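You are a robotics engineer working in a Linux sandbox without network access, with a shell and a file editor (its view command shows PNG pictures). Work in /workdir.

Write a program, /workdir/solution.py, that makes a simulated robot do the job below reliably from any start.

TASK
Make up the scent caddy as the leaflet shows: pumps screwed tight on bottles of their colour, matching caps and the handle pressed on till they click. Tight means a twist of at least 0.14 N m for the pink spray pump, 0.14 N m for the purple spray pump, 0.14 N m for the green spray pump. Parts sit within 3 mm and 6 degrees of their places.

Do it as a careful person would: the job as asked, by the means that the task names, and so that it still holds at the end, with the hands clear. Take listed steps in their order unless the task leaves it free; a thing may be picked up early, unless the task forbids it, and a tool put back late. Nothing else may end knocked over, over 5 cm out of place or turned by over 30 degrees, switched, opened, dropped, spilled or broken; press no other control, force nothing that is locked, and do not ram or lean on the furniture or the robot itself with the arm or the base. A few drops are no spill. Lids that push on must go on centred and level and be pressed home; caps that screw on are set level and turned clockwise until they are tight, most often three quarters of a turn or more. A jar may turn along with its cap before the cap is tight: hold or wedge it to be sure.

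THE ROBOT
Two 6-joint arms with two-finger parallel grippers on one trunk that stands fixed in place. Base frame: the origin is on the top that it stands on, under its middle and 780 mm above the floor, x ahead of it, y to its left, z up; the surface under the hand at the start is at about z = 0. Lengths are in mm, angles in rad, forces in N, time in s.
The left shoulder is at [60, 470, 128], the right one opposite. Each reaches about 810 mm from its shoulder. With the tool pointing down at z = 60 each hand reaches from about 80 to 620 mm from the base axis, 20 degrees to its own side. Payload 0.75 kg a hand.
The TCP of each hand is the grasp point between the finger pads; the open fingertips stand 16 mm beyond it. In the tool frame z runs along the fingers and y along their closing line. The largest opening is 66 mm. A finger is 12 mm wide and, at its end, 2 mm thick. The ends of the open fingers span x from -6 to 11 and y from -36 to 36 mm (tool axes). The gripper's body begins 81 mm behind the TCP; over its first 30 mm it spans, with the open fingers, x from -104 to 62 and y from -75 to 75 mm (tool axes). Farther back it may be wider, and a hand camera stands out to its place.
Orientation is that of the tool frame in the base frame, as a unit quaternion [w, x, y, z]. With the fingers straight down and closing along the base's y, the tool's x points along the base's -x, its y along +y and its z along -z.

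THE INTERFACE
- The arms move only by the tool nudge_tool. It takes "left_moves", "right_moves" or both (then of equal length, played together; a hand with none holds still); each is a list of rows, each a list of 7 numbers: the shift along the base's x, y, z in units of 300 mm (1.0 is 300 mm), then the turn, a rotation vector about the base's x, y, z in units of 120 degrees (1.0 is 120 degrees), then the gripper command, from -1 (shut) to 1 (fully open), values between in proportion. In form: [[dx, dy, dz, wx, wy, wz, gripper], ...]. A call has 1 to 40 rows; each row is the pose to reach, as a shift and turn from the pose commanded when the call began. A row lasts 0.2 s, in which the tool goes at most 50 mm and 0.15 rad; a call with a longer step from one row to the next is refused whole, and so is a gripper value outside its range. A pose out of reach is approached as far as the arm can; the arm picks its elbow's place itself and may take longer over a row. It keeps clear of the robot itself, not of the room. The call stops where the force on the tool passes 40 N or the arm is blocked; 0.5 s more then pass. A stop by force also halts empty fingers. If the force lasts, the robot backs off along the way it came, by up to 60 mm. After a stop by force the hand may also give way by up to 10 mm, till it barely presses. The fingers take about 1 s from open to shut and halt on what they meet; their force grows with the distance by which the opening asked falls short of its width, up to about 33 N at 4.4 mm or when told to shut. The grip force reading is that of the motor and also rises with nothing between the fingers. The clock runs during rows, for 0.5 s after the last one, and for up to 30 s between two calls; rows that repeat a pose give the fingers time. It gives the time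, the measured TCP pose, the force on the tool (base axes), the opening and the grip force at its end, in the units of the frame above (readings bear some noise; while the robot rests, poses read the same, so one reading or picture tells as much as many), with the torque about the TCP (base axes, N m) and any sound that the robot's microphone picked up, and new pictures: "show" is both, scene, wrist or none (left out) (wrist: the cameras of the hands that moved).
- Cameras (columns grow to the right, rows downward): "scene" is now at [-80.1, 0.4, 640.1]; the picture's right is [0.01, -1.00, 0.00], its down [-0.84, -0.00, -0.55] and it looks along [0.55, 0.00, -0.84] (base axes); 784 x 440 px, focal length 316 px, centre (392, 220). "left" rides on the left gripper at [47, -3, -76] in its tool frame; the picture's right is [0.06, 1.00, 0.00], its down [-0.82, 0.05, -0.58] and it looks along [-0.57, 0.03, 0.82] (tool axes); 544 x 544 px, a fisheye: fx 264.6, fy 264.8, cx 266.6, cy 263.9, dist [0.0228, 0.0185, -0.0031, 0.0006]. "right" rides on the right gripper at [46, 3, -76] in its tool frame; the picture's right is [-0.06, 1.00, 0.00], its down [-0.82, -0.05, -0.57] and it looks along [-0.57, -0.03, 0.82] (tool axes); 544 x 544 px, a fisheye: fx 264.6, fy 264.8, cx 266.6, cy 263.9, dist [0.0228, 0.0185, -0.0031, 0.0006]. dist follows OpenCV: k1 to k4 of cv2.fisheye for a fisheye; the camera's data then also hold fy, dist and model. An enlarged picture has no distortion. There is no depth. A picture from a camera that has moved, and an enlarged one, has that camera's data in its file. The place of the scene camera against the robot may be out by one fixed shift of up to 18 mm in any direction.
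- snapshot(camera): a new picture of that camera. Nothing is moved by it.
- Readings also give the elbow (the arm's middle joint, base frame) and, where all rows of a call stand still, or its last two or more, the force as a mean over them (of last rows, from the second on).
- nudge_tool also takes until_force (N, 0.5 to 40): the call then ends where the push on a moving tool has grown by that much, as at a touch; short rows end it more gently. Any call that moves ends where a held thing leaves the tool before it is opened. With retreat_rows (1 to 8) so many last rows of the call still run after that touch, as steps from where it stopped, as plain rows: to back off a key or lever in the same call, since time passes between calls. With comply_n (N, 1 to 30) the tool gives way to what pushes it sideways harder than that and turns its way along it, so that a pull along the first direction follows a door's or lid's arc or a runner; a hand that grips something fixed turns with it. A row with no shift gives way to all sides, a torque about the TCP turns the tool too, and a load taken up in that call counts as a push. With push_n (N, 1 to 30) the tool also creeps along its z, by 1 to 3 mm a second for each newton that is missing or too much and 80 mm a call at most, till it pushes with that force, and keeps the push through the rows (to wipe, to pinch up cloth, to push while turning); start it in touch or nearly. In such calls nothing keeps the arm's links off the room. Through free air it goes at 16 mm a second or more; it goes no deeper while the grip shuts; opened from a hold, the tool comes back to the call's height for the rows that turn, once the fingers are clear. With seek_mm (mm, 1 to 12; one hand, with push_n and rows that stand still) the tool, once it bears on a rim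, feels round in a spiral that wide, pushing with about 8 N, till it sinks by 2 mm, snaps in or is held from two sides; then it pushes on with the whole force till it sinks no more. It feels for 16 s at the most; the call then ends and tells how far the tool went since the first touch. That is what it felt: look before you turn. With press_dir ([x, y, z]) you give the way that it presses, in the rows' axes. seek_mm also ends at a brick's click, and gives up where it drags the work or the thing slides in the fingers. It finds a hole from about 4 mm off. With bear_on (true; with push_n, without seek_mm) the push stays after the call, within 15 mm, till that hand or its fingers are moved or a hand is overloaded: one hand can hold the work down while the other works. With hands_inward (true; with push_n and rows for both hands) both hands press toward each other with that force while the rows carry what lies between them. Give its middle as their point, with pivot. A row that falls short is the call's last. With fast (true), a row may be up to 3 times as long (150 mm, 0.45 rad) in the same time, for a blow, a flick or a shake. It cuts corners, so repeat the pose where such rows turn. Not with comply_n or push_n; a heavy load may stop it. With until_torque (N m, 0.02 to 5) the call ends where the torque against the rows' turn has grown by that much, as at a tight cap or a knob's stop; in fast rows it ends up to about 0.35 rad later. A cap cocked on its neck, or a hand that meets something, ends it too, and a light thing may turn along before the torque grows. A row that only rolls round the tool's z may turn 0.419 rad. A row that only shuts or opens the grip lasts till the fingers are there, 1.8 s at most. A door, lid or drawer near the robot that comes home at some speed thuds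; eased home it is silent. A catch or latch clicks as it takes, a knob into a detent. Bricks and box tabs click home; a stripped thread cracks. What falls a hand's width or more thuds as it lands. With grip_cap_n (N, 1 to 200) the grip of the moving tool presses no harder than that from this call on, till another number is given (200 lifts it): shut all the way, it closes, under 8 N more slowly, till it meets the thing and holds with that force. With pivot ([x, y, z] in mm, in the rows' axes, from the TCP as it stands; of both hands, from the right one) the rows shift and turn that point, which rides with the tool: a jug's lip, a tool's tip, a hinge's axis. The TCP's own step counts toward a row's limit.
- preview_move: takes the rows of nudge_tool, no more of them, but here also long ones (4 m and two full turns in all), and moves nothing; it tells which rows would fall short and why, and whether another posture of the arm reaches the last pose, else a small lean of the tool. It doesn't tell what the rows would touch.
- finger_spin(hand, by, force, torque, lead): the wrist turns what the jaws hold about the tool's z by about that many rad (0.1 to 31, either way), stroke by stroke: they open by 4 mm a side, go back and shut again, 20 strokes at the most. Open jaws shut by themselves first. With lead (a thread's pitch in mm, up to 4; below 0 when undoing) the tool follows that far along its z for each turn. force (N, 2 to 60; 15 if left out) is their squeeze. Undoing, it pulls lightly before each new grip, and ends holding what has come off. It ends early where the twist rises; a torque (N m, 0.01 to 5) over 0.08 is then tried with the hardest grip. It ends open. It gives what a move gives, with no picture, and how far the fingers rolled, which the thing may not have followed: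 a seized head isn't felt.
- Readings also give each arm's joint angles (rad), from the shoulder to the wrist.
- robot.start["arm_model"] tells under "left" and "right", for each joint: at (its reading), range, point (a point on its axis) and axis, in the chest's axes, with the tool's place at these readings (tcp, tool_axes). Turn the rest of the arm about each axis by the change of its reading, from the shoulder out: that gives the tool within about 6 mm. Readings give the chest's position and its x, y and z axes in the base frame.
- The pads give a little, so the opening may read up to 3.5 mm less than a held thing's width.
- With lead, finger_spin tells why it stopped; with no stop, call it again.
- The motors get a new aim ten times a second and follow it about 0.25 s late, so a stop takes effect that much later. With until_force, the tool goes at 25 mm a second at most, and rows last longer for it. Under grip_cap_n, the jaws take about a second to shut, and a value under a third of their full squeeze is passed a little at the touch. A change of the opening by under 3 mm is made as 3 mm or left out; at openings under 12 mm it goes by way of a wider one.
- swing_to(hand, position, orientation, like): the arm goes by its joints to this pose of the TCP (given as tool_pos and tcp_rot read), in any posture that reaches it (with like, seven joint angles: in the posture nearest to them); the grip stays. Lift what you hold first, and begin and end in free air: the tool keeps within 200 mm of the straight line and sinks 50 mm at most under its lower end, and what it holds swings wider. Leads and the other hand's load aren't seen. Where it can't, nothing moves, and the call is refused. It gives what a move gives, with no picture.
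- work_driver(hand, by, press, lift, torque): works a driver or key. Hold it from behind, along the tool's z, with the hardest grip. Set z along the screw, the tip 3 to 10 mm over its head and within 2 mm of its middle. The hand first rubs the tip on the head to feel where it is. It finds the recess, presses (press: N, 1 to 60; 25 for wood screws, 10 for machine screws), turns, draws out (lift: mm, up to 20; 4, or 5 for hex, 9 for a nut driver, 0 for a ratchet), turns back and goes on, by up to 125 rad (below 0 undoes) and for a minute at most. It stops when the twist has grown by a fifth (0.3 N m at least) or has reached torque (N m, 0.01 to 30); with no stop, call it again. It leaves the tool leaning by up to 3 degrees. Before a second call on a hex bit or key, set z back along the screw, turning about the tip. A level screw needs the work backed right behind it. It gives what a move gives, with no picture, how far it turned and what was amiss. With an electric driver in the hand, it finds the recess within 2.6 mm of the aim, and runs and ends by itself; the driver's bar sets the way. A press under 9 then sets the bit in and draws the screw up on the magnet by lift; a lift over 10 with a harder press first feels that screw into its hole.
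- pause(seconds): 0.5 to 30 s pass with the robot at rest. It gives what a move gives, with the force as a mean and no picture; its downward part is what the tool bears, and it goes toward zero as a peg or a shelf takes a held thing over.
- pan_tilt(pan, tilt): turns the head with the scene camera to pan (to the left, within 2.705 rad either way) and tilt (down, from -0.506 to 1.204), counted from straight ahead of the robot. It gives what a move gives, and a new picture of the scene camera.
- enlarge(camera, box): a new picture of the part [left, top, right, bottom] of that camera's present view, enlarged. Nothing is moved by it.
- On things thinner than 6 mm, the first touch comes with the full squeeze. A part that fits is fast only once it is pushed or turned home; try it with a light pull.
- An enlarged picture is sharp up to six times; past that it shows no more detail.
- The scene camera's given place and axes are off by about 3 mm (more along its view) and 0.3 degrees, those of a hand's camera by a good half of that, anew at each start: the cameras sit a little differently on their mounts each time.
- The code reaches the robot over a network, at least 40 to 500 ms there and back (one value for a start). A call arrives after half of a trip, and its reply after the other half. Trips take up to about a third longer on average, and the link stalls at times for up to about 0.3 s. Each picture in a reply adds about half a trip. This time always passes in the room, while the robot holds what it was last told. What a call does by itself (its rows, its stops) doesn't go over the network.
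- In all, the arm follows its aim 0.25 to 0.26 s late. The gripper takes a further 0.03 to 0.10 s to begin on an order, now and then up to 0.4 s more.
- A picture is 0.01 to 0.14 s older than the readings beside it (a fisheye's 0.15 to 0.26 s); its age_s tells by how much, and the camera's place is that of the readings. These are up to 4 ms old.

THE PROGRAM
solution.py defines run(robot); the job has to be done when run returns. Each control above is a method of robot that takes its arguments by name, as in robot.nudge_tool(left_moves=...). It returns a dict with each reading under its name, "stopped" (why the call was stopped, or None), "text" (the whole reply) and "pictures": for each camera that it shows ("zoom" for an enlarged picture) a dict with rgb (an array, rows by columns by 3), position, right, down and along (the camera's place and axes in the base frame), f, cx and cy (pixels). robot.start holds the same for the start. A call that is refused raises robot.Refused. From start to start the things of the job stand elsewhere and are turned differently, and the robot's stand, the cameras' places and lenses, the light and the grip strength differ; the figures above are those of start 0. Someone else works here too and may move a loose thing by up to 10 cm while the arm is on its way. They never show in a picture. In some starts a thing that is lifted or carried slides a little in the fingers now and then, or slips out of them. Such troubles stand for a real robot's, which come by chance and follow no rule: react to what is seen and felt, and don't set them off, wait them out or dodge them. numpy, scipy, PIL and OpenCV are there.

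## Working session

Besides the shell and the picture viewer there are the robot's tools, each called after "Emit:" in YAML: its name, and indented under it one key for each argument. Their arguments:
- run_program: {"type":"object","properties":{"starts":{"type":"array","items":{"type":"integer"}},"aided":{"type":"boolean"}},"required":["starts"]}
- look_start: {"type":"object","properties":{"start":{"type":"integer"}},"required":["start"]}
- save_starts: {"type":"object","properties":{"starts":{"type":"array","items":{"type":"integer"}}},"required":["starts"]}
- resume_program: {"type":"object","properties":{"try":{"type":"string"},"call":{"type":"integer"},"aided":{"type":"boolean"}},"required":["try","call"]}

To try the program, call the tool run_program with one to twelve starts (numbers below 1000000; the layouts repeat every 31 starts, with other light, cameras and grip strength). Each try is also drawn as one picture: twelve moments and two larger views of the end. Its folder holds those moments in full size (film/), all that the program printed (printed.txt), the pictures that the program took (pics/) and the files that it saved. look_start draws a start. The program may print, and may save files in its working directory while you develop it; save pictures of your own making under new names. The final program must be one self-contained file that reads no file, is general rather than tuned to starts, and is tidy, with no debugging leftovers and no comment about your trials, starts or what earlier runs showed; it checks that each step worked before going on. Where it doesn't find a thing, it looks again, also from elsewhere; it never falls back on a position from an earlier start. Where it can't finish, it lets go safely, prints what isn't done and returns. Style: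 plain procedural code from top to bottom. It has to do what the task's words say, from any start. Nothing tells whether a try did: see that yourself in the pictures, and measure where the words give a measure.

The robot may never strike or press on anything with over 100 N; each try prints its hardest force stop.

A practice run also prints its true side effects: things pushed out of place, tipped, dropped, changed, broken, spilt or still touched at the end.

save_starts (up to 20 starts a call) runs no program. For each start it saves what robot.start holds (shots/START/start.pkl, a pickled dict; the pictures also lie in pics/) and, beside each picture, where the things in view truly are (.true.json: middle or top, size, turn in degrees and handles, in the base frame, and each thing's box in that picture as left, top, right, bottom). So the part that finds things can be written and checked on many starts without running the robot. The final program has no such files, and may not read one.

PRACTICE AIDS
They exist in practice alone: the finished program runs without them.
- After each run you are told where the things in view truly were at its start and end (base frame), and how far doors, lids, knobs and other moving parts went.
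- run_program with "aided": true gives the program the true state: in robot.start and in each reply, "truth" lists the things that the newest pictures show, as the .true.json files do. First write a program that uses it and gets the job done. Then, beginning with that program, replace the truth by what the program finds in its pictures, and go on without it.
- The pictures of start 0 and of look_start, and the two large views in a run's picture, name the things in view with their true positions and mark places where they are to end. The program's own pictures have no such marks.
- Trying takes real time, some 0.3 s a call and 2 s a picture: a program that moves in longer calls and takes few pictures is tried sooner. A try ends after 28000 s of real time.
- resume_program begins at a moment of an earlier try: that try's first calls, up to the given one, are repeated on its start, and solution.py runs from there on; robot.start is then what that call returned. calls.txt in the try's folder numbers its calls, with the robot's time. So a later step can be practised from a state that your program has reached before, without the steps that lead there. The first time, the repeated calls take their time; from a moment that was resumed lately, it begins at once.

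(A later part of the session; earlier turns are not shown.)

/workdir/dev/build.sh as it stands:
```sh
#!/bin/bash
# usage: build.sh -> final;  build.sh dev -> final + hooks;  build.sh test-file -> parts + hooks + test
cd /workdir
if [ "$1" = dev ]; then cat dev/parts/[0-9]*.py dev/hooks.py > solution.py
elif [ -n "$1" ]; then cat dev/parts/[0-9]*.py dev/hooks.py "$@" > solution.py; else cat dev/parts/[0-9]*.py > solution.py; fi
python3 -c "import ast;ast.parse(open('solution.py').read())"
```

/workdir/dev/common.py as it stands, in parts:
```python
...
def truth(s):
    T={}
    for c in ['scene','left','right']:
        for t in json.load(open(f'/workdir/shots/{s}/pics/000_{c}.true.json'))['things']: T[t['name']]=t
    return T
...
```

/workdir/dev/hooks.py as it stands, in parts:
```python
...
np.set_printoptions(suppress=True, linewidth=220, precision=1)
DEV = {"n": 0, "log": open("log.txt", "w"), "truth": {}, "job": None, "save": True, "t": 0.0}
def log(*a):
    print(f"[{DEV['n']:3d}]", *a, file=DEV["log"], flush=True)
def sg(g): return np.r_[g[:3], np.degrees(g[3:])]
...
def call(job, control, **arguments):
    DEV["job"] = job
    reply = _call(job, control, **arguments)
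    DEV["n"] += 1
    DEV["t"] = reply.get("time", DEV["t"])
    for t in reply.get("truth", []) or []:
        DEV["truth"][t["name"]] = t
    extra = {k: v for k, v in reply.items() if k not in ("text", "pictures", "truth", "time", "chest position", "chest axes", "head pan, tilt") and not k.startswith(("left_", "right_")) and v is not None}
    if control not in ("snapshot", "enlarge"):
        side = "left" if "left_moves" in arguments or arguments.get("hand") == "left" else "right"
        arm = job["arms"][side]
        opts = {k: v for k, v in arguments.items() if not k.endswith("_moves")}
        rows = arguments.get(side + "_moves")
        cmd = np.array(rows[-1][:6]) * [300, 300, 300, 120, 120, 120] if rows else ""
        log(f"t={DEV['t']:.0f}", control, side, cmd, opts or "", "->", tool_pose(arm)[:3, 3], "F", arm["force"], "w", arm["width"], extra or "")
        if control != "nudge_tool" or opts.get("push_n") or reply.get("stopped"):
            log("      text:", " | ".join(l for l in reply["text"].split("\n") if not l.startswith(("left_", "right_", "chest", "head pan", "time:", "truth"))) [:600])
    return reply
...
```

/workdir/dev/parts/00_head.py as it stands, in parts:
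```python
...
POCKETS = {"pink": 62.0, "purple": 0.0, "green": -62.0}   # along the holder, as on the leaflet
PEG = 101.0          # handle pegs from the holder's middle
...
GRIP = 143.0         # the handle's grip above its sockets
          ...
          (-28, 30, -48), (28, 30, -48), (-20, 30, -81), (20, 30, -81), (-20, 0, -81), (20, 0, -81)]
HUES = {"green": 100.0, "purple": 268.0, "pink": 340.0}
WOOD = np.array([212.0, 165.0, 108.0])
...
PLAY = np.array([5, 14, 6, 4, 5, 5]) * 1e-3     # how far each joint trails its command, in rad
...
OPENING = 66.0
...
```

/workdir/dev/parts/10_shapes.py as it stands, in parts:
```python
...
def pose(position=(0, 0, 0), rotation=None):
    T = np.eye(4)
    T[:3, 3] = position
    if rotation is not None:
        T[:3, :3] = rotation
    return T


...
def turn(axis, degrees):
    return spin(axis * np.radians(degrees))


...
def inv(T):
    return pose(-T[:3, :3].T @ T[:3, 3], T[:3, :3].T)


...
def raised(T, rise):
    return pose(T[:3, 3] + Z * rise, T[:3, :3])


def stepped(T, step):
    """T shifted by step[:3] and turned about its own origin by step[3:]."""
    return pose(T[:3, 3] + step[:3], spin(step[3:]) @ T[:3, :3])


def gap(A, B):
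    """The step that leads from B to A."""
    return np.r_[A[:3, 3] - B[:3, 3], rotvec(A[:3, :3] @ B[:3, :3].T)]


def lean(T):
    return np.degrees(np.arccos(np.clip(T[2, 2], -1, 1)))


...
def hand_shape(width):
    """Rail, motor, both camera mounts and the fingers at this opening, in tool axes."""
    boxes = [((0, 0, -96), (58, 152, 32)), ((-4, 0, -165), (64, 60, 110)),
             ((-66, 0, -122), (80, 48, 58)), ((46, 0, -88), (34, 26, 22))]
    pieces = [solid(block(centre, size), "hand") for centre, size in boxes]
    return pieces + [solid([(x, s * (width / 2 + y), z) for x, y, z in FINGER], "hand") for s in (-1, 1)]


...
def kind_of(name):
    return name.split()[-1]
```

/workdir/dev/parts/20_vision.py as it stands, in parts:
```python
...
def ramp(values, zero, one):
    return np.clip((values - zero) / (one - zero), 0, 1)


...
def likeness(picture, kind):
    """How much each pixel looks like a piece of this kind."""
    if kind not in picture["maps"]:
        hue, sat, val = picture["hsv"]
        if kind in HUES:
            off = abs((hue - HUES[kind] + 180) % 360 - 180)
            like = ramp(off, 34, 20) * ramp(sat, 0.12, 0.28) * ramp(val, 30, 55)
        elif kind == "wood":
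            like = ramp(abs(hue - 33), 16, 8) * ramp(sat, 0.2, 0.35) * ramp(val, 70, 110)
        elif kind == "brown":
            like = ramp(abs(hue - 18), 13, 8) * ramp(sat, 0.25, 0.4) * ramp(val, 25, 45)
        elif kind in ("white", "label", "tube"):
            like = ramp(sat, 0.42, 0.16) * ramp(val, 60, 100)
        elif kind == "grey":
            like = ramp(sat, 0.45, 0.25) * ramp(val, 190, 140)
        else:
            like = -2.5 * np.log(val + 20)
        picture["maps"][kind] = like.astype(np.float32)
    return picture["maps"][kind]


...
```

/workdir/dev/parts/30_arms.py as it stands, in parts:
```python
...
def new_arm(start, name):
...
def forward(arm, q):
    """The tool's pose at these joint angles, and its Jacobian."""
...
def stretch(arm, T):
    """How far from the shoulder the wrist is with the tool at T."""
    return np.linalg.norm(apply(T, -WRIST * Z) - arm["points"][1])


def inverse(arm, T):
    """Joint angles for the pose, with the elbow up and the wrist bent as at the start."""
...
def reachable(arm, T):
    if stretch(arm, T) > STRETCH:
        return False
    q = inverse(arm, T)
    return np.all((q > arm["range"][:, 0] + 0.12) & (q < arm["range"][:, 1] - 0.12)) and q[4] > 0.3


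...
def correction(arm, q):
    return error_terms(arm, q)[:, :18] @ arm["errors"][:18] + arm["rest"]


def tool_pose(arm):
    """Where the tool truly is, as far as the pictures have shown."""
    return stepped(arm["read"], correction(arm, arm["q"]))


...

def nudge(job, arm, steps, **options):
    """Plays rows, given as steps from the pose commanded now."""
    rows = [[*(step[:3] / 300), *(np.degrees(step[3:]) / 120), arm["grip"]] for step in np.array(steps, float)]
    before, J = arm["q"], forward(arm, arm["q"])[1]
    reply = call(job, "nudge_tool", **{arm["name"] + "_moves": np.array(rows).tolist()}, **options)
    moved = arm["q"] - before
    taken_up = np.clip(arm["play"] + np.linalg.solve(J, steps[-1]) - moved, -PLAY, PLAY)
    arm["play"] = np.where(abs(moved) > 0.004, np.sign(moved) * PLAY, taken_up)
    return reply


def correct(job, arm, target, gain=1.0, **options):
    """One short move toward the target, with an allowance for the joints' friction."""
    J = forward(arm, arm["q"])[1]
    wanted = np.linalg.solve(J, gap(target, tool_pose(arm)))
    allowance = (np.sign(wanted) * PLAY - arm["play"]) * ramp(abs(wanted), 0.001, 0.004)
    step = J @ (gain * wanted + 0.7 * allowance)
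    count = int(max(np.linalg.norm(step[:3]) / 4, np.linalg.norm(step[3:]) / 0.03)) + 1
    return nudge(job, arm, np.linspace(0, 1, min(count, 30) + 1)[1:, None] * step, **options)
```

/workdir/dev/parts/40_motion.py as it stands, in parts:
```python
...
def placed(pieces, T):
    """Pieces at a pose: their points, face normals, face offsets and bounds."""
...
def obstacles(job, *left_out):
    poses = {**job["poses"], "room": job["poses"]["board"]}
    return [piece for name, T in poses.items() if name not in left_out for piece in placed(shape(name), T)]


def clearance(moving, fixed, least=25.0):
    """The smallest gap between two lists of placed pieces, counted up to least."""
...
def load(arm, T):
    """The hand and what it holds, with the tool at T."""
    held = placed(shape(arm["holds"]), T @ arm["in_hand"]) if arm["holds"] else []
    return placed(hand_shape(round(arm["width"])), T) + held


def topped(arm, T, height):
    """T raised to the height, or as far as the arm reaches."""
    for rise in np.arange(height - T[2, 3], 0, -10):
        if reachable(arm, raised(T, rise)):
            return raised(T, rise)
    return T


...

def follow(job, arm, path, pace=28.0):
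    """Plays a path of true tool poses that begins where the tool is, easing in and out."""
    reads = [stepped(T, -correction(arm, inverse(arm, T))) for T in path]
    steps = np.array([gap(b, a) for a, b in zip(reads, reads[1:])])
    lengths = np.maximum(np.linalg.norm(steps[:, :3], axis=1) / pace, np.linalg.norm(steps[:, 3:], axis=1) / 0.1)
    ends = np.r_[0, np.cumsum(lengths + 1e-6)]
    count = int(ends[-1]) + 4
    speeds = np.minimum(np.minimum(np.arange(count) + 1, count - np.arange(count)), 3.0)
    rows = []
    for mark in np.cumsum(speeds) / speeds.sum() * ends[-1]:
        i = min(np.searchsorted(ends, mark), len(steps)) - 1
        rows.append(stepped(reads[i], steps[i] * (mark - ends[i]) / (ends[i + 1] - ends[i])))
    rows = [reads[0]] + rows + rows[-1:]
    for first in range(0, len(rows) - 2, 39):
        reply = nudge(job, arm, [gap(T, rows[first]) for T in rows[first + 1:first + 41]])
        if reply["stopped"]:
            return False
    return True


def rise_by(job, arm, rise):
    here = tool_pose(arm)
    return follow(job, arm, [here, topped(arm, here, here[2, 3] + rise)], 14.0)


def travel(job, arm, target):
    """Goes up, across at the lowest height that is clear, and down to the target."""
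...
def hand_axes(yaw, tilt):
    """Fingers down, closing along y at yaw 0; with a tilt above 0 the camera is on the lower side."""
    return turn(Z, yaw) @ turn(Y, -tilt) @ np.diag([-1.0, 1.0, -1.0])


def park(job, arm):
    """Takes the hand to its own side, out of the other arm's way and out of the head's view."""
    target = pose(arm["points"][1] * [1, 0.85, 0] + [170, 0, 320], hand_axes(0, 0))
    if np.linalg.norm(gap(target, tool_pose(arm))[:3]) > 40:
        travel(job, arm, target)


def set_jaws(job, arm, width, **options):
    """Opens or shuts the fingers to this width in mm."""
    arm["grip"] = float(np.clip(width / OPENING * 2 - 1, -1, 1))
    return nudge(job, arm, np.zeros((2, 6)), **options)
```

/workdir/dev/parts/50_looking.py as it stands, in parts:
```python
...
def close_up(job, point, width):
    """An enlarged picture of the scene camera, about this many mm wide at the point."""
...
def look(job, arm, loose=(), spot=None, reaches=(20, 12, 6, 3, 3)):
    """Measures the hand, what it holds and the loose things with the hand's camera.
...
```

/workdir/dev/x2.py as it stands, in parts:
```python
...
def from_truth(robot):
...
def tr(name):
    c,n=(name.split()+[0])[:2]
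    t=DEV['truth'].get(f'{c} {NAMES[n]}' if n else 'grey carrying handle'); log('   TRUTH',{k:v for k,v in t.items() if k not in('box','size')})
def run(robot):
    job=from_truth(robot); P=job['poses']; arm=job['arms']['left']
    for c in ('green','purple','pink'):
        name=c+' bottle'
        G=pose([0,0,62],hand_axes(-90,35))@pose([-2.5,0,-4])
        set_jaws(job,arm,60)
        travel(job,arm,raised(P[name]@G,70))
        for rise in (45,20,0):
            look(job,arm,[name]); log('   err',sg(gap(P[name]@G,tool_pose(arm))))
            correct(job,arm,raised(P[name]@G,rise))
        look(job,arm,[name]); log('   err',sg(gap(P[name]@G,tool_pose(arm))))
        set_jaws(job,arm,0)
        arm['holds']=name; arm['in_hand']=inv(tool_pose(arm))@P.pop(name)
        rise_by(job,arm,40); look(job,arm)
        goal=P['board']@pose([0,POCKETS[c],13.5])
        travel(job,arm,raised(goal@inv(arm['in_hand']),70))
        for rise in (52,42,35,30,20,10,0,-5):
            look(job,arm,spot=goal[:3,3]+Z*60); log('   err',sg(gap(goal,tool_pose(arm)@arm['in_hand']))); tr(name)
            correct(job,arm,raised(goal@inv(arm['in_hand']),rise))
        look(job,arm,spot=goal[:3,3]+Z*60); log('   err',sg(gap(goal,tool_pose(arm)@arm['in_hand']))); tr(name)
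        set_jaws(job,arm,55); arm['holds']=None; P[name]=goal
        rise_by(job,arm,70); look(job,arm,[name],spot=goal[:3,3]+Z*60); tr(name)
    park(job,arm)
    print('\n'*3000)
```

View /tmp/v.png

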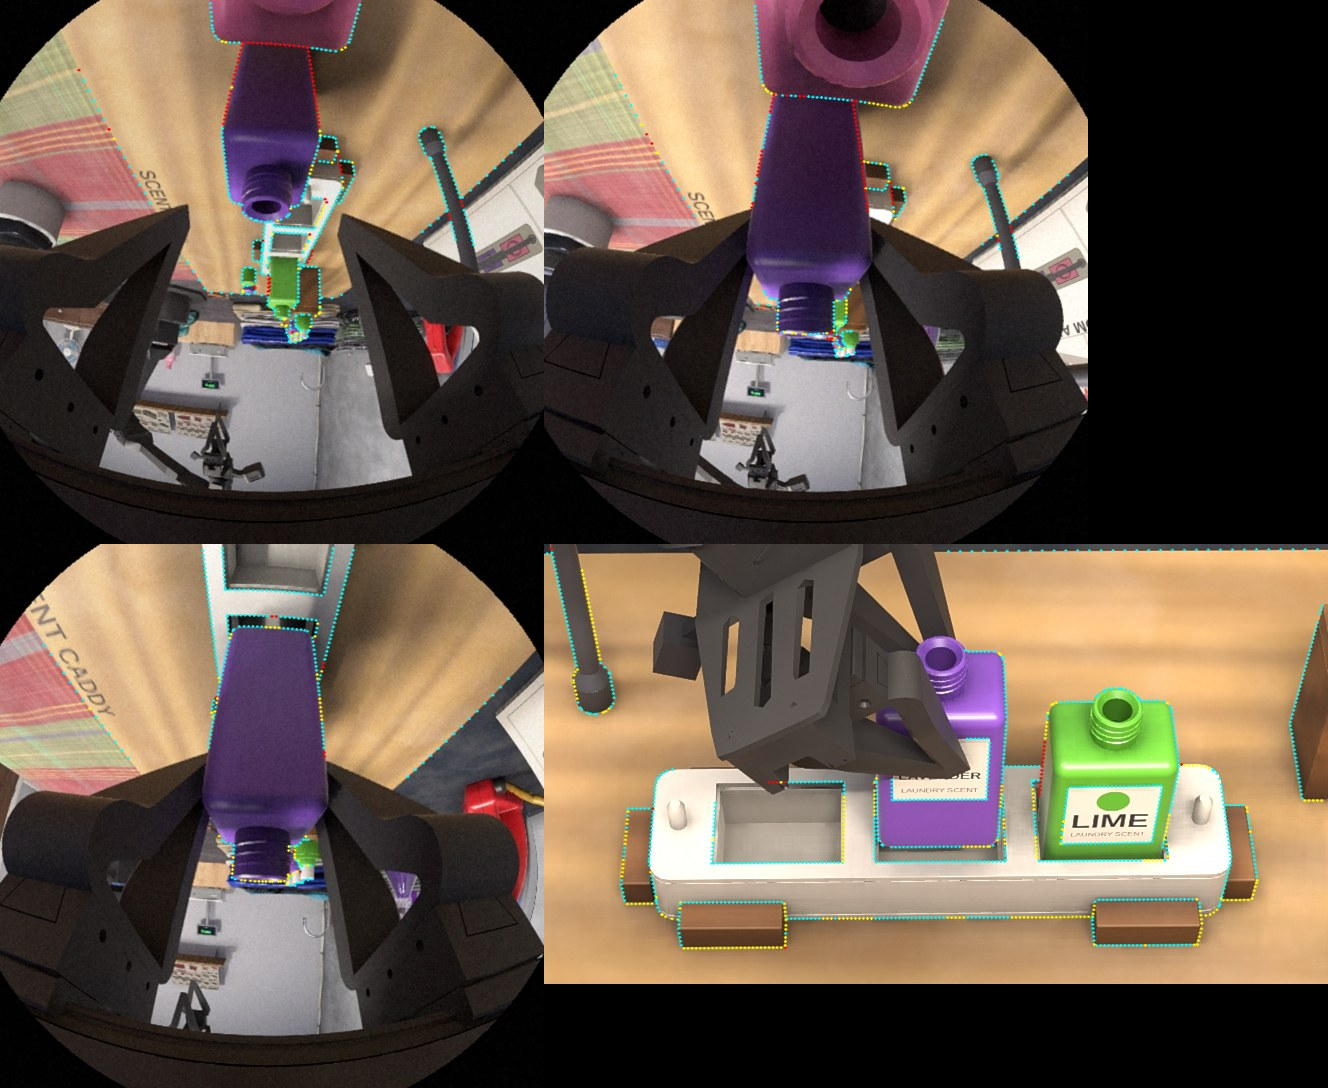

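```bash
cd /workdir && python3 - <<'EOF'
p='dev/parts/30_arms.py'; s=open(p).read()
a=s.index('def nudge')
s=s[:a]+'''def nudge(job, arm, steps, **options):
    """Plays rows, given as steps from the pose commanded now."""
    rows = [[*(step[:3] / 300), *(np.degrees(step[3:]) / 120), arm["grip"]] for step in np.array(steps, float)]
    return call(job, "nudge_tool", **{arm["name"] + "_moves": np.array(rows).tolist()}, **options)


def follow(job, arm, path, pace=28.0, **options):
    """Plays a path of true tool poses that begins where the tool is.

    The rows ease in and out, and each joint's command leads by the play that its friction causes.
    """
    steps = np.array([gap(b, a) for a, b in zip(path, path[1:])])
    lengths = np.maximum(np.linalg.norm(steps[:, :3], axis=1) / pace, np.linalg.norm(steps[:, 3:], axis=1) / 0.1)
    ends = np.r_[0, np.cumsum(lengths + 1e-6)]
    count = int(ends[-1]) + 3
    speeds = np.minimum(np.minimum(np.arange(count) + 1, count - np.arange(count)), 3.0)
    joints = []
    for mark in np.r_[1e-9, np.cumsum(speeds) / speeds.sum() * ends[-1]]:
        i = min(np.searchsorted(ends, mark), len(steps)) - 1
        T = stepped(path[i], steps[i] * (mark - ends[i]) / (ends[i + 1] - ends[i]))
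        joints.append(inverse(arm, stepped(T, -correction(arm, inverse(arm, T)))))
    before, play, rows = arm["q"], arm["play"], [forward(arm, joints[0])[0]]
    for last, q in zip(joints, joints[1:] + joints[-1:]):
        play = np.clip(play + 4 * (q - last), -PLAY, PLAY)
        rows.append(forward(arm, q + 0.8 * (play - arm["play"]))[0])
    for first in range(0, len(rows) - 1, 40):
        reply = nudge(job, arm, [gap(T, rows[first]) for T in rows[first + 1:first + 41]], **options)
        if reply["stopped"]:
            break
    short = joints[-1] - joints[0] - (arm["q"] - before)
    arm["play"] = np.clip(arm["play"] + 0.8 * (play - arm["play"]) + short, -PLAY, PLAY)
    return not reply["stopped"]


def move_to(job, arm, target, pace=10.0, **options):
    return follow(job, arm, [tool_pose(arm), target], pace, **options)
'''
open(p,'w').write(s)
p='dev/parts/40_motion.py'; s=open(p).read()
a=s.index('def follow'); b=s.index('def rise_by')
s=s[:a]+s[b:]
s=s.replace('''    return follow(job, arm, [here, topped(arm, here, here[2, 3] + rise)], 14.0)''','''    return move_to(job, arm, topped(arm, here, here[2, 3] + rise))''')
open(p,'w').write(s)
p='dev/parts/20_vision.py'; s=open(p).read()
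s=s.replace('''            off = abs((hue - HUES[kind] + 180) % 360 - 180)
            like = ramp(off, 34, 20) *''','''            middle, width = HUES[kind]
            off = abs((hue - middle + 180) % 360 - 180)
            like = ramp(off, width + 7, width - 7) *''')
open(p,'w').write(s)
p='dev/parts/00_head.py'; s=open(p).read()
s=s.replace('HUES = {"green": 100.0, "purple": 268.0, "pink": 340.0}','HUES = {"green": (100, 32), "purple": (277, 38), "pink": (340, 25)}   # middle and half width')
open(p,'w').write(s)
p='dev/hooks.py'; s=open(p).read()
s=s.replace('''not k.startswith(("left_", "right_"))''','''not k.startswith(("left", "right"))''')
s=s.replace('''    extra = {''','''    pickle.dump((control, arguments, {k: v for k, v in reply.items() if k not in ("pictures", "truth")}), DEV["calls"]); DEV["calls"].flush()
    extra = {''')
s=s.replace('''"truth": {},''','''"truth": {}, "calls": open("calls.pkl", "wb"),''')
s=s.replace('''l.startswith(("left_", "right_",''','''l.startswith(("left", "right",''')
open(p,'w').write(s)
EOF
cat > dev/parts/60_planning.py <<'EOF'


# ---------------------------------------------------------------- choosing a grasp

def grasps(name):
    """Ways to take a thing: the tool's pose in its axes, the width held, and a cost."""
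    spots = {"bottle": [((0, 0, 62), yaw, 12, 33.6 if yaw % 180 else 45.8, 0 if yaw % 180 else 2)
                        for yaw in (0, 90, 180, 270)],
             "pump": [((0, 0, 12), 0, 5, 26.6, 0)],
             "cap": [((0, 0, 16), 0, 6, 23.2, 0)],
             "handle": [((0, 0, GRIP), 90, 11, 16, 0), ((0, PEG, 95), 0, 4, 10, 6), ((0, -PEG, 95), 0, 4, 10, 6)]}
    return [(pose(point, hand_axes(yaw, tilt)) @ pose([-2.5, 0, tips - 16]), width,
             cost + (tilt / 45) ** 2 + (tilt < 0))
            for point, yaw, tips, width, cost in spots[kind_of(name)] for tilt in (0, 20, 33, 45, -20, -33, -45)]


def twins(name, T):
    """The poses in which the thing is just the same as at T."""
    step = {"bottle": 360, "handle": 180}.get(kind_of(name), 15)
    return [T @ pose(rotation=turn(Z, angle)) for angle in range(0, 360, step)]


def strain(arm, T, rise):
    """How awkward it is for the arm to work between T and a height above it."""
    top = raised(T, rise)
    if abs(T[2, 1]) > 0.15 or T[2, 2] > -0.55 or not (reachable(arm, T) and reachable(arm, top)):
        return np.inf
    q = inverse(arm, T)
    return (max(0, stretch(arm, top) - 520) / 45) ** 2 + q[3] ** 2 + 3 * max(0, 0.9 - q[4]) + (q[5] / 2.5) ** 2


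def crowding(T, width, fixed):
    """How close the open hand comes to other things on its way down to T."""
    hands = [placed(hand_shape(round(min(width + SPARE, OPENING))), raised(T, rise)) for rise in (0, 20)]
    body = clearance([piece for hand in hands for piece in hand[:-2]], fixed, 18)
    fingers = clearance([piece for hand in hands for piece in hand[-2:]], fixed, 5)
    return np.inf if body < 4 or fingers < 0 else ((18 - body) / 7) ** 2 + ((5 - fingers) / 4) ** 2


def best_twin(arm, name, T, grasp, width, fixed, limit):
    """The cheapest tool pose for this grasp on the thing at T, with its cost, if under the limit."""
    best, rise = (np.inf, None), LIFT[kind_of(name)]
    options = [(strain(arm, twin @ grasp, rise), twin @ grasp) for twin in twins(name, T)]
    for cost, tool in sorted(options, key=lambda option: option[0]):
        if cost >= min(best[0], limit):
            break
        cost += crowding(tool, width, fixed)
        if cost < best[0]:
            best = (cost, tool)
    return best


def plan_carry(job, name, start, goal, limit=np.inf):
    """The arm and grasp with which the thing is best taken from start to goal, or None."""
    fixed, best = obstacles(job, name), None
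    for grasp, width, cost in grasps(name):
        for arm in job["arms"].values():
            taking, tool = best_twin(arm, name, start, grasp, width, fixed, limit - cost)
            if cost + taking >= limit:
                continue
            setting, end = best_twin(arm, name, goal, grasp, width, fixed, limit - cost - taking)
            if cost + taking + setting < limit:
                limit, hold = cost + taking + setting, inv(start) @ tool
                best = {"cost": limit, "arm": arm, "hold": hold, "width": width, "goal": end @ inv(hold)}
    return best
EOF
cat >> dev/parts/00_head.py <<'EOF'
SPARE = 22.0                        # by how much the fingers open beyond what they take
LIFT = {"bottle": 65, "pump": 100, "cap": 55, "handle": 50}   # room needed above a grasp
EOF
cat > dev/t5.py <<'EOF'
exec(open('/workdir/dev/common.py').read())
st=pickle.load(open('shots/0/start.pkl','rb'))
def mkjob(s):
    st=pickle.load(open(f'shots/{s}/start.pkl','rb'))
    job={'arms':{h:new_arm(st,h) for h in('left','right')},'poses':{}}
    NAMES={"bottle":"scent bottle","pump":"spray pump","cap":"dust cap"}
    T=truth(s); h=T['white bottle holder']['centre']; P=job['poses']; P['board']=pose([h[0],h[1],0])
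    for c in HUES:
        for n,dz in(('bottle',9),('pump',85),('cap',None)):
            t=T[f'{c} {NAMES[n]}']
            if not t['tilt']: P[f'{c} {n}']=pose([*t['centre'][:2],dz or t['foot_top_z'][0]])
            else: P[f'{c} {n}']=pose([*t['centre'][:2],11.6],turn(X,90))@pose([0,0,-13])
    P['handle']=pose([*T['grey carrying handle']['centre'][:2],9])
    return job
def show(name,pl,start):
    if pl is None: print(name,None); return
    a=pl['arm']; out=[]
    for T in(start@pl['hold'],pl['goal']@pl['hold']):
        out.append(f"tilt {180-lean(T):.0f} camdir {np.degrees(np.arctan2(-T[1,0],-T[0,0])):.0f} low {T[2,0]<0} q {inverse(a,T)} s {stretch(a,T):.0f}")
    print(name,a['name'],f"{pl['cost']:.1f}",pl['width'],*out,sep=' | ')
if __name__=='__main__':
  for s in (0,1,2):
    job=mkjob(s);P=job['poses'];print(P['board'][:3,3])
    for k,z,order in(('bottle',13.5,['green','purple','pink']),('pump',98,['pink','purple','green']),('cap',114,['pink','purple','green']),('handle',39,[''])):
        for c in order:
            name=(c+' '+k).strip(); goal=P['board']@pose([0,POCKETS.get(c,0),z])
            t=time.time(); pl=plan_carry(job,name,P[name],goal); print(f'{time.time()-t:.1f}s',end=' '); show(name,pl,P[name]); P[name]=goal
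EOF
python3 dev/t5.py
```

```text
[335. -20.   0.]
0.2s green bottle | left | 2.6 | 33.6 | tilt 33 camdir -90 low True q [ 0.24 -0.13  2.39  0.75  0.89 -1.82] s 278 | tilt 33 camdir -90 low True q [ 1.01  0.67  1.17  0.4   0.84 -0.75] s 535
0.1s purple bottle | left | 1.2 | 33.6 | tilt 20 camdir -90 low True q [ 0.8   0.12  1.99  0.34  0.8  -0.98] s 377 | tilt 20 camdir -90 low True q [ 0.99  0.58  1.25  0.22  1.02 -0.67] s 523
0.0s pink bottle | left | 0.8 | 33.6 | tilt 0 camdir -90 low False q [ 0.79  0.09  1.99 -0.    1.06 -0.78] s 378 | tilt 0 camdir -90 low False q [ 1.    0.6   1.19 -0.    1.36 -0.57] s 533
0.2s pink pump | right | 2.2 | 26.6 | tilt 33 camdir 75 low True q [ 0.11 -0.06  2.18  0.69  0.92 -1.59] s 333 | tilt 33 camdir 60 low True q [ 1.08  0.44  1.42 -0.03  0.71  0.05] s 495
0.1s purple pump | right | 0.6 | 26.6 | tilt 20 camdir 75 low True q [ 0.42  0.02  2.    0.34  0.92 -1.07] s 376 | tilt 20 camdir 60 low True q [ 1.02  0.38  1.44  0.01  0.97 -0.04] s 492
0.2s green pump | right | 0.4 | 26.6 | tilt 20 camdir 75 low True q [ 0.58  0.11  1.88  0.29  0.91 -0.89] s 403 | tilt 20 camdir 45 low True q [ 0.98  0.22  1.68 -0.09  0.9   0.24] s 446
0.2s pink cap | right | 2.9 | 23.2 | tilt 20 camdir 90 low True q [ 0.06  0.04  2.27  0.46  0.87 -1.82] s 308 | tilt 20 camdir 60 low True q [ 1.08  0.57  1.06 -0.01  1.16  0.04] s 550
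0.2s purple cap | right | 1.0 | 23.2 | tilt 20 camdir -45 low True q [ 0.95  0.09  2.2  -0.43  0.95  2.  ] s 326 | tilt 20 camdir 60 low True q [ 1.02  0.37  1.4   0.01  1.03 -0.03] s 500
0.1s green cap | right | 0.4 | 23.2 | tilt 0 camdir 30 low False q [0.86 0.18 2.02 0.   0.94 0.33] s 371 | tilt 0 camdir 60 low False q [ 0.95  0.43  1.25 -0.    1.46 -0.09] s 523
0.0s handle | left | 1.8 | 16 | tilt 33 camdir -90 low True q [ 0.36  0.13  1.75  0.6   1.12 -1.44] s 433 | tilt 33 camdir -90 low True q [ 0.94  0.4   1.26  0.38  1.03 -0.75] s 522
[335. -20.   0.]
0.0s green bottle | left | 2.6 | 33.6 | tilt 33 camdir -90 low True q [ 0.24 -0.13  2.39  0.75  0.89 -1.82] s 277 | tilt 33 camdir -90 low True q [ 1.02  0.67  1.17  0.4   0.84 -0.75] s 535
0.0s purple bottle | left | 1.2 | 33.6 | tilt 20 camdir -90 low True q [ 0.8   0.12  1.99  0.34  0.8  -0.98] s 377 | tilt 20 camdir -90 low True q [ 0.99  0.58  1.25  0.22  1.02 -0.67] s 523
0.0s pink bottle | left | 0.7 | 33.6 | tilt 0 camdir -90 low False q [ 0.79  0.09  1.99 -0.    1.06 -0.78] s 378 | tilt 0 camdir -90 low False q [ 1.    0.6   1.19 -0.    1.36 -0.57] s 533
0.2s pink pump | right | 2.2 | 26.6 | tilt 33 camdir 75 low True q [ 0.11 -0.06  2.18  0.69  0.92 -1.6 ] s 332 | tilt 33 camdir 60 low True q [ 1.09  0.44  1.42 -0.03  0.7   0.06] s 495
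0.1s purple pump | right | 0.6 | 26.6 | tilt 20 camdir 75 low True q [ 0.42  0.02  2.    0.34  0.92 -1.07] s 376 | tilt 20 camdir 60 low True q [ 1.02  0.38  1.44  0.01  0.97 -0.03] s 492
0.2s green pump | right | 0.4 | 26.6 | tilt 20 camdir 75 low True q [ 0.58  0.11  1.88  0.29  0.9  -0.89] s 403 | tilt 20 camdir 45 low True q [ 0.98  0.22  1.69 -0.09  0.9   0.24] s 445
0.0s pink cap None
0.2s purple cap | right | 1.2 | 23.2 | tilt 20 camdir -60 low True q [ 0.57 -0.05  2.38 -0.46  0.88  1.92] s 278 | tilt 20 camdir 60 low True q [ 1.02  0.37  1.4   0.01  1.03 -0.03] s 500
0.1s green cap | right | 0.4 | 23.2 | tilt 0 camdir 30 low False q [0.86 0.18 2.02 0.   0.94 0.33] s 371 | tilt 0 camdir 60 low False q [ 0.96  0.43  1.25 -0.    1.45 -0.09] s 523
0.0s handle | left | 1.8 | 16 | tilt 33 camdir -90 low True q [ 0.36  0.13  1.75  0.6   1.12 -1.44] s 432 | tilt 33 camdir -90 low True q [ 0.95  0.4   1.26  0.38  1.03 -0.75] s 521
[335. -20.   0.]
0.0s green bottle | left | 2.6 | 33.6 | tilt 33 camdir -90 low True q [ 0.24 -0.13  2.39  0.75  0.89 -1.82] s 278 | tilt 33 camdir -90 low True q [ 1.02  0.67  1.17  0.4   0.84 -0.75] s 535
0.0s purple bottle | left | 1.2 | 33.6 | tilt 20 camdir -90 low True q [ 0.8   0.12  1.99  0.34  0.8  -0.98] s 377 | tilt 20 camdir -90 low True q [ 0.99  0.58  1.25  0.22  1.02 -0.67] s 523
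0.0s pink bottle | left | 0.7 | 33.6 | tilt 0 camdir -90 low False q [ 0.79  0.09  1.99 -0.    1.06 -0.78] s 378 | tilt 0 camdir -90 low False q [ 1.    0.6   1.19 -0.    1.36 -0.57] s 533
0.1s pink pump | right | 2.2 | 26.6 | tilt 33 camdir 75 low True q [ 0.11 -0.06  2.18  0.69  0.92 -1.6 ] s 332 | tilt 33 camdir 60 low True q [ 1.09  0.44  1.42 -0.03  0.7   0.06] s 495
0.1s purple pump | right | 0.6 | 26.6 | tilt 20 camdir 75 low True q [ 0.42  0.02  2.    0.34  0.92 -1.07] s 376 | tilt 20 camdir 60 low True q [ 1.02  0.38  1.44  0.01  0.97 -0.03] s 492
0.2s green pump | right | 0.4 | 26.6 | tilt 20 camdir 75 low True q [ 0.58  0.11  1.88  0.29  0.9  -0.89] s 403 | tilt 20 camdir 45 low True q [ 0.98  0.22  1.69 -0.09  0.9   0.24] s 445
0.0s pink cap None
0.1s purple cap | right | 1.0 | 23.2 | tilt 20 camdir -45 low True q [ 0.95  0.09  2.2  -0.43  0.95  2.  ] s 326 | tilt 20 camdir 60 low True q [ 1.02  0.37  1.4   0.01  1.03 -0.03] s 500
0.1s green cap | right | 0.4 | 23.2 | tilt 0 camdir 30 low False q [0.86 0.18 2.02 0.   0.94 0.33] s 371 | tilt 0 camdir 60 low False q [ 0.95  0.43  1.25 -0.    1.45 -0.09] s 523
0.0s handle | left | 1.8 | 16 | tilt 33 camdir -90 low True q [ 0.36  0.13  1.75  0.6   1.12 -1.44] s 432 | tilt 33 camdir -90 low True q [ 0.94  0.4   1.26  0.38  1.03 -0.75] s 522
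```

```bash
cd /workdir && python3 - <<'EOF'
s=open('dev/x2.py').read()
s=s[:s.index('def run(robot)')]
s+='''
def take(job,name,goal):
    P=job['poses']; pl=plan_carry(job,name,P[name],goal); arm=pl['arm']; G=pl['hold']
    log('PLAN',name,arm['name'],pl['cost'])
    for other in job['arms'].values():
        if other is not arm: park(job,other)
    set_jaws(job,arm,pl['width']+SPARE)
    travel(job,arm,raised(P[name]@G,65))
    for rise in (40,18,0):
        look(job,arm,[name]); log('   err',sg(gap(P[name]@G,tool_pose(arm))))
        move_to(job,arm,raised(P[name]@G,rise))
    look(job,arm,[name]); log('   err',sg(gap(P[name]@G,tool_pose(arm))))
    set_jaws(job,arm,0,grip_cap_n=15 if 'cap' in name else 200)
    arm['holds']=name; arm['in_hand']=inv(tool_pose(arm))@P.pop(name)
    rise_by(job,arm,85 if 'pump' in name else 40); look(job,arm)
    return arm,pl
def put(job,arm,goal,rises,up=60):
    name=arm['holds']
    travel(job,arm,raised(goal@inv(arm['in_hand']),rises[0]))
    for rise in rises[1:]:
        look(job,arm,spot=goal[:3,3]+Z*up); log('   err',sg(gap(goal,tool_pose(arm)@arm['in_hand']))); tr(name)
        move_to(job,arm,raised(goal@inv(arm['in_hand']),rise))
    look(job,arm,spot=goal[:3,3]+Z*up); log('   err',sg(gap(goal,tool_pose(arm)@arm['in_hand']))); tr(name)
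def release(job,arm,width,up=60):
    name=arm['holds']; P=job['poses']
    P[name]=tool_pose(arm)@arm['in_hand']; set_jaws(job,arm,width+SPARE); arm['holds']=None
    rise_by(job,arm,60); look(job,arm,[name],spot=P[name][:3,3]+Z*up); tr(name)
def bottles(job):
    for c in ('green','purple','pink'):
        goal=job['poses']['board']@pose([0,POCKETS[c],13])
        arm,pl=take(job,c+' bottle',goal); put(job,arm,pl['goal'],(70,45,32,18,0,-3)); release(job,arm,pl['width'])
'''
open('dev/xc.py','w').write(s)
EOF
cat > dev/x3.py <<'EOF'
def run(robot):
    job=from_truth(robot); P=job['poses']
    DEV['save']=False; bottles(job); DEV['save']=True
    for c in ('pink','purple','green'):
        name=c+' pump'
        arm,pl=take(job,name,P[c+' bottle']@pose([0,0,82]))
        put(job,arm,pl['goal'],(115,98,88,82,70,45,25,17,10,3,-3),25); release(job,arm,pl['width'],10)
        T=P[name]; P[name]=pose(T[:3,3])
        best=min(((strain(a,t@pose([0,0,12],hand_axes(0,0))@pose([-2.5,0,-8]),45),a['name'],t.tolist()) for a in job['arms'].values() for t in twins(name,P[name])))
        a=job['arms'][best[1]]; H=np.array(best[2])@pose([0,0,12],hand_axes(0,0))@pose([0,0,-8]); G=inv(P[name])@H
        log('SCREW',best[:2])
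        if a is not arm: park(job,arm)
        arm=a; set_jaws(job,arm,42)
        travel(job,arm,raised(H,50))
        for rise in (30,15,0):
            look(job,arm,[name],spot=T[:3,3]); log('   err',sg(gap(P[name]@G,tool_pose(arm))))
            move_to(job,arm,raised(P[name]@G,rise))
        look(job,arm,[name],spot=T[:3,3]); log('   err',sg(gap(P[name]@G,tool_pose(arm)))); tr(name)
        r=call(job,'finger_spin',hand=arm['name'],by=20,force=15,torque=0.2,lead=3)
        look(job,arm,[name],spot=T[:3,3]); tr(name)
        set_jaws(job,arm,45); rise_by(job,arm,50); look(job,arm,[name],spot=T[:3,3]); tr(name); close_up(job,T[:3,3],100)
    for arm in job['arms'].values(): park(job,arm)
    print('\n'*3000)
EOF
cat dev/xc.py dev/x3.py > /tmp/x.py; dev/build.sh /tmp/x.py
```

```text
(no output)
```

Emit:
run_program:
  starts: [0]
  aided: true

```text
start 0: the program ran to its end; ended at 583 s after 324 calls; force stops 0; side effects: none; picture: runs/012_start0/film.png
truly, at the start (base frame, mm): pink scent bottle middle [305.0, 225.0, 57.0], turned -90.0 degrees; purple scent bottle middle [305.0, 150.0, 57.0], turned -90.0 degrees; green scent bottle middle [305.0, 300.0, 57.0], turned -90.0 degrees; pink spray pump middle [385.0, -327.0, 71.0], turned -90.0 degrees; purple spray pump middle [385.0, -265.0, 71.0], turned -90.0 degrees; green spray pump middle [385.0, -203.0, 71.0], turned -90.0 degrees; pink dust cap middle [352.0, -383.0, 22.0], turned 173.0 degrees; purple dust cap middle [290.0, -265.0, 22.0], turned -90.0 degrees; green dust cap middle [290.0, -203.0, 22.0], turned -90.0 degrees; grey carrying handle middle [420.0, 225.0, 84.0], turned -90.0 degrees; white bottle holder middle [335.0, -20.0, 31.0], turned -90.0 degrees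; scent sprayer board middle [345.0, -20.0, 43.0], turned -90.0 degrees; leaflet middle [630.0, 150.0, 133.0], turned -90.0 degrees; bunch of keys middle [207.0, -444.0, 4.0], turned -90.0 degrees; spray head middle [624.0, -415.0, 111.0], turned 152.0 degrees; heat dial middle [674.0, -214.0, 101.0], turned to 0.0 degrees (shut 0.0, open 270.0)
truly, at the end (base frame, mm): pink scent bottle middle [334.0, 42.0, 61.0], turned -90.0 degrees; purple scent bottle middle [333.0, -20.0, 61.0], turned -90.0 degrees; green scent bottle middle [333.0, -83.0, 61.0], turned -90.0 degrees; pink spray pump middle [334.0, 42.0, 87.0], turned 66.0 degrees; purple spray pump middle [333.0, -20.0, 88.0], turned 109.0 degrees; green spray pump middle [333.0, -83.0, 86.0], turned -125.0 degrees; pink dust cap middle [348.0, -383.0, 22.0], turned 172.0 degrees; purple dust cap middle [287.0, -265.0, 22.0], turned -90.0 degrees; green dust cap middle [287.0, -203.0, 22.0], turned -90.0 degrees; grey carrying handle middle [419.0, 224.0, 84.0], turned -90.0 degrees; bunch of keys middle [207.0, -444.0, 4.0], turned -90.0 degrees; left brass key middle [200.0, -468.0, 2.0], turned to -60.0 degrees (shut -60.0, open 60.0); right brass key middle [231.0, -481.0, 2.0], turned to -60.0 degrees (shut -60.0, open 60.0); folded blue jersey middle [405.0, -648.0, 93.0], turned -91.0 degrees; folded brown cloth middle [427.0, -675.0, 119.0], its own corners [[293.0, -564.0, 117.0], [295.0, -570.0, 119.0], [299.0, -571.0, 121.0], [306.0, -567.0, 122.0]], 27% lying open; folded teal batik headscarf middle [429.0, -684.0, 126.0], its own corners [[308.0, -580.0, 125.0], [309.0, -586.0, 126.0], [314.0, -586.0, 128.0], [320.0, -583.0, 129.0]], 27% lying open
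truly, parts that move: heat dial turns from 0 (shut) to 270 (open) degrees: 0 at the start, 0 to 0 on the way, 0 at the end; left brass key turns from -60 (shut) to 60 (open) degrees: -60 at the start, -60 to -60 on the way, -60 at the end; right brass key turns from -60 (shut) to 60 (open) degrees: -60 at the start, -60 to -60 on the way, -60 at the end
```

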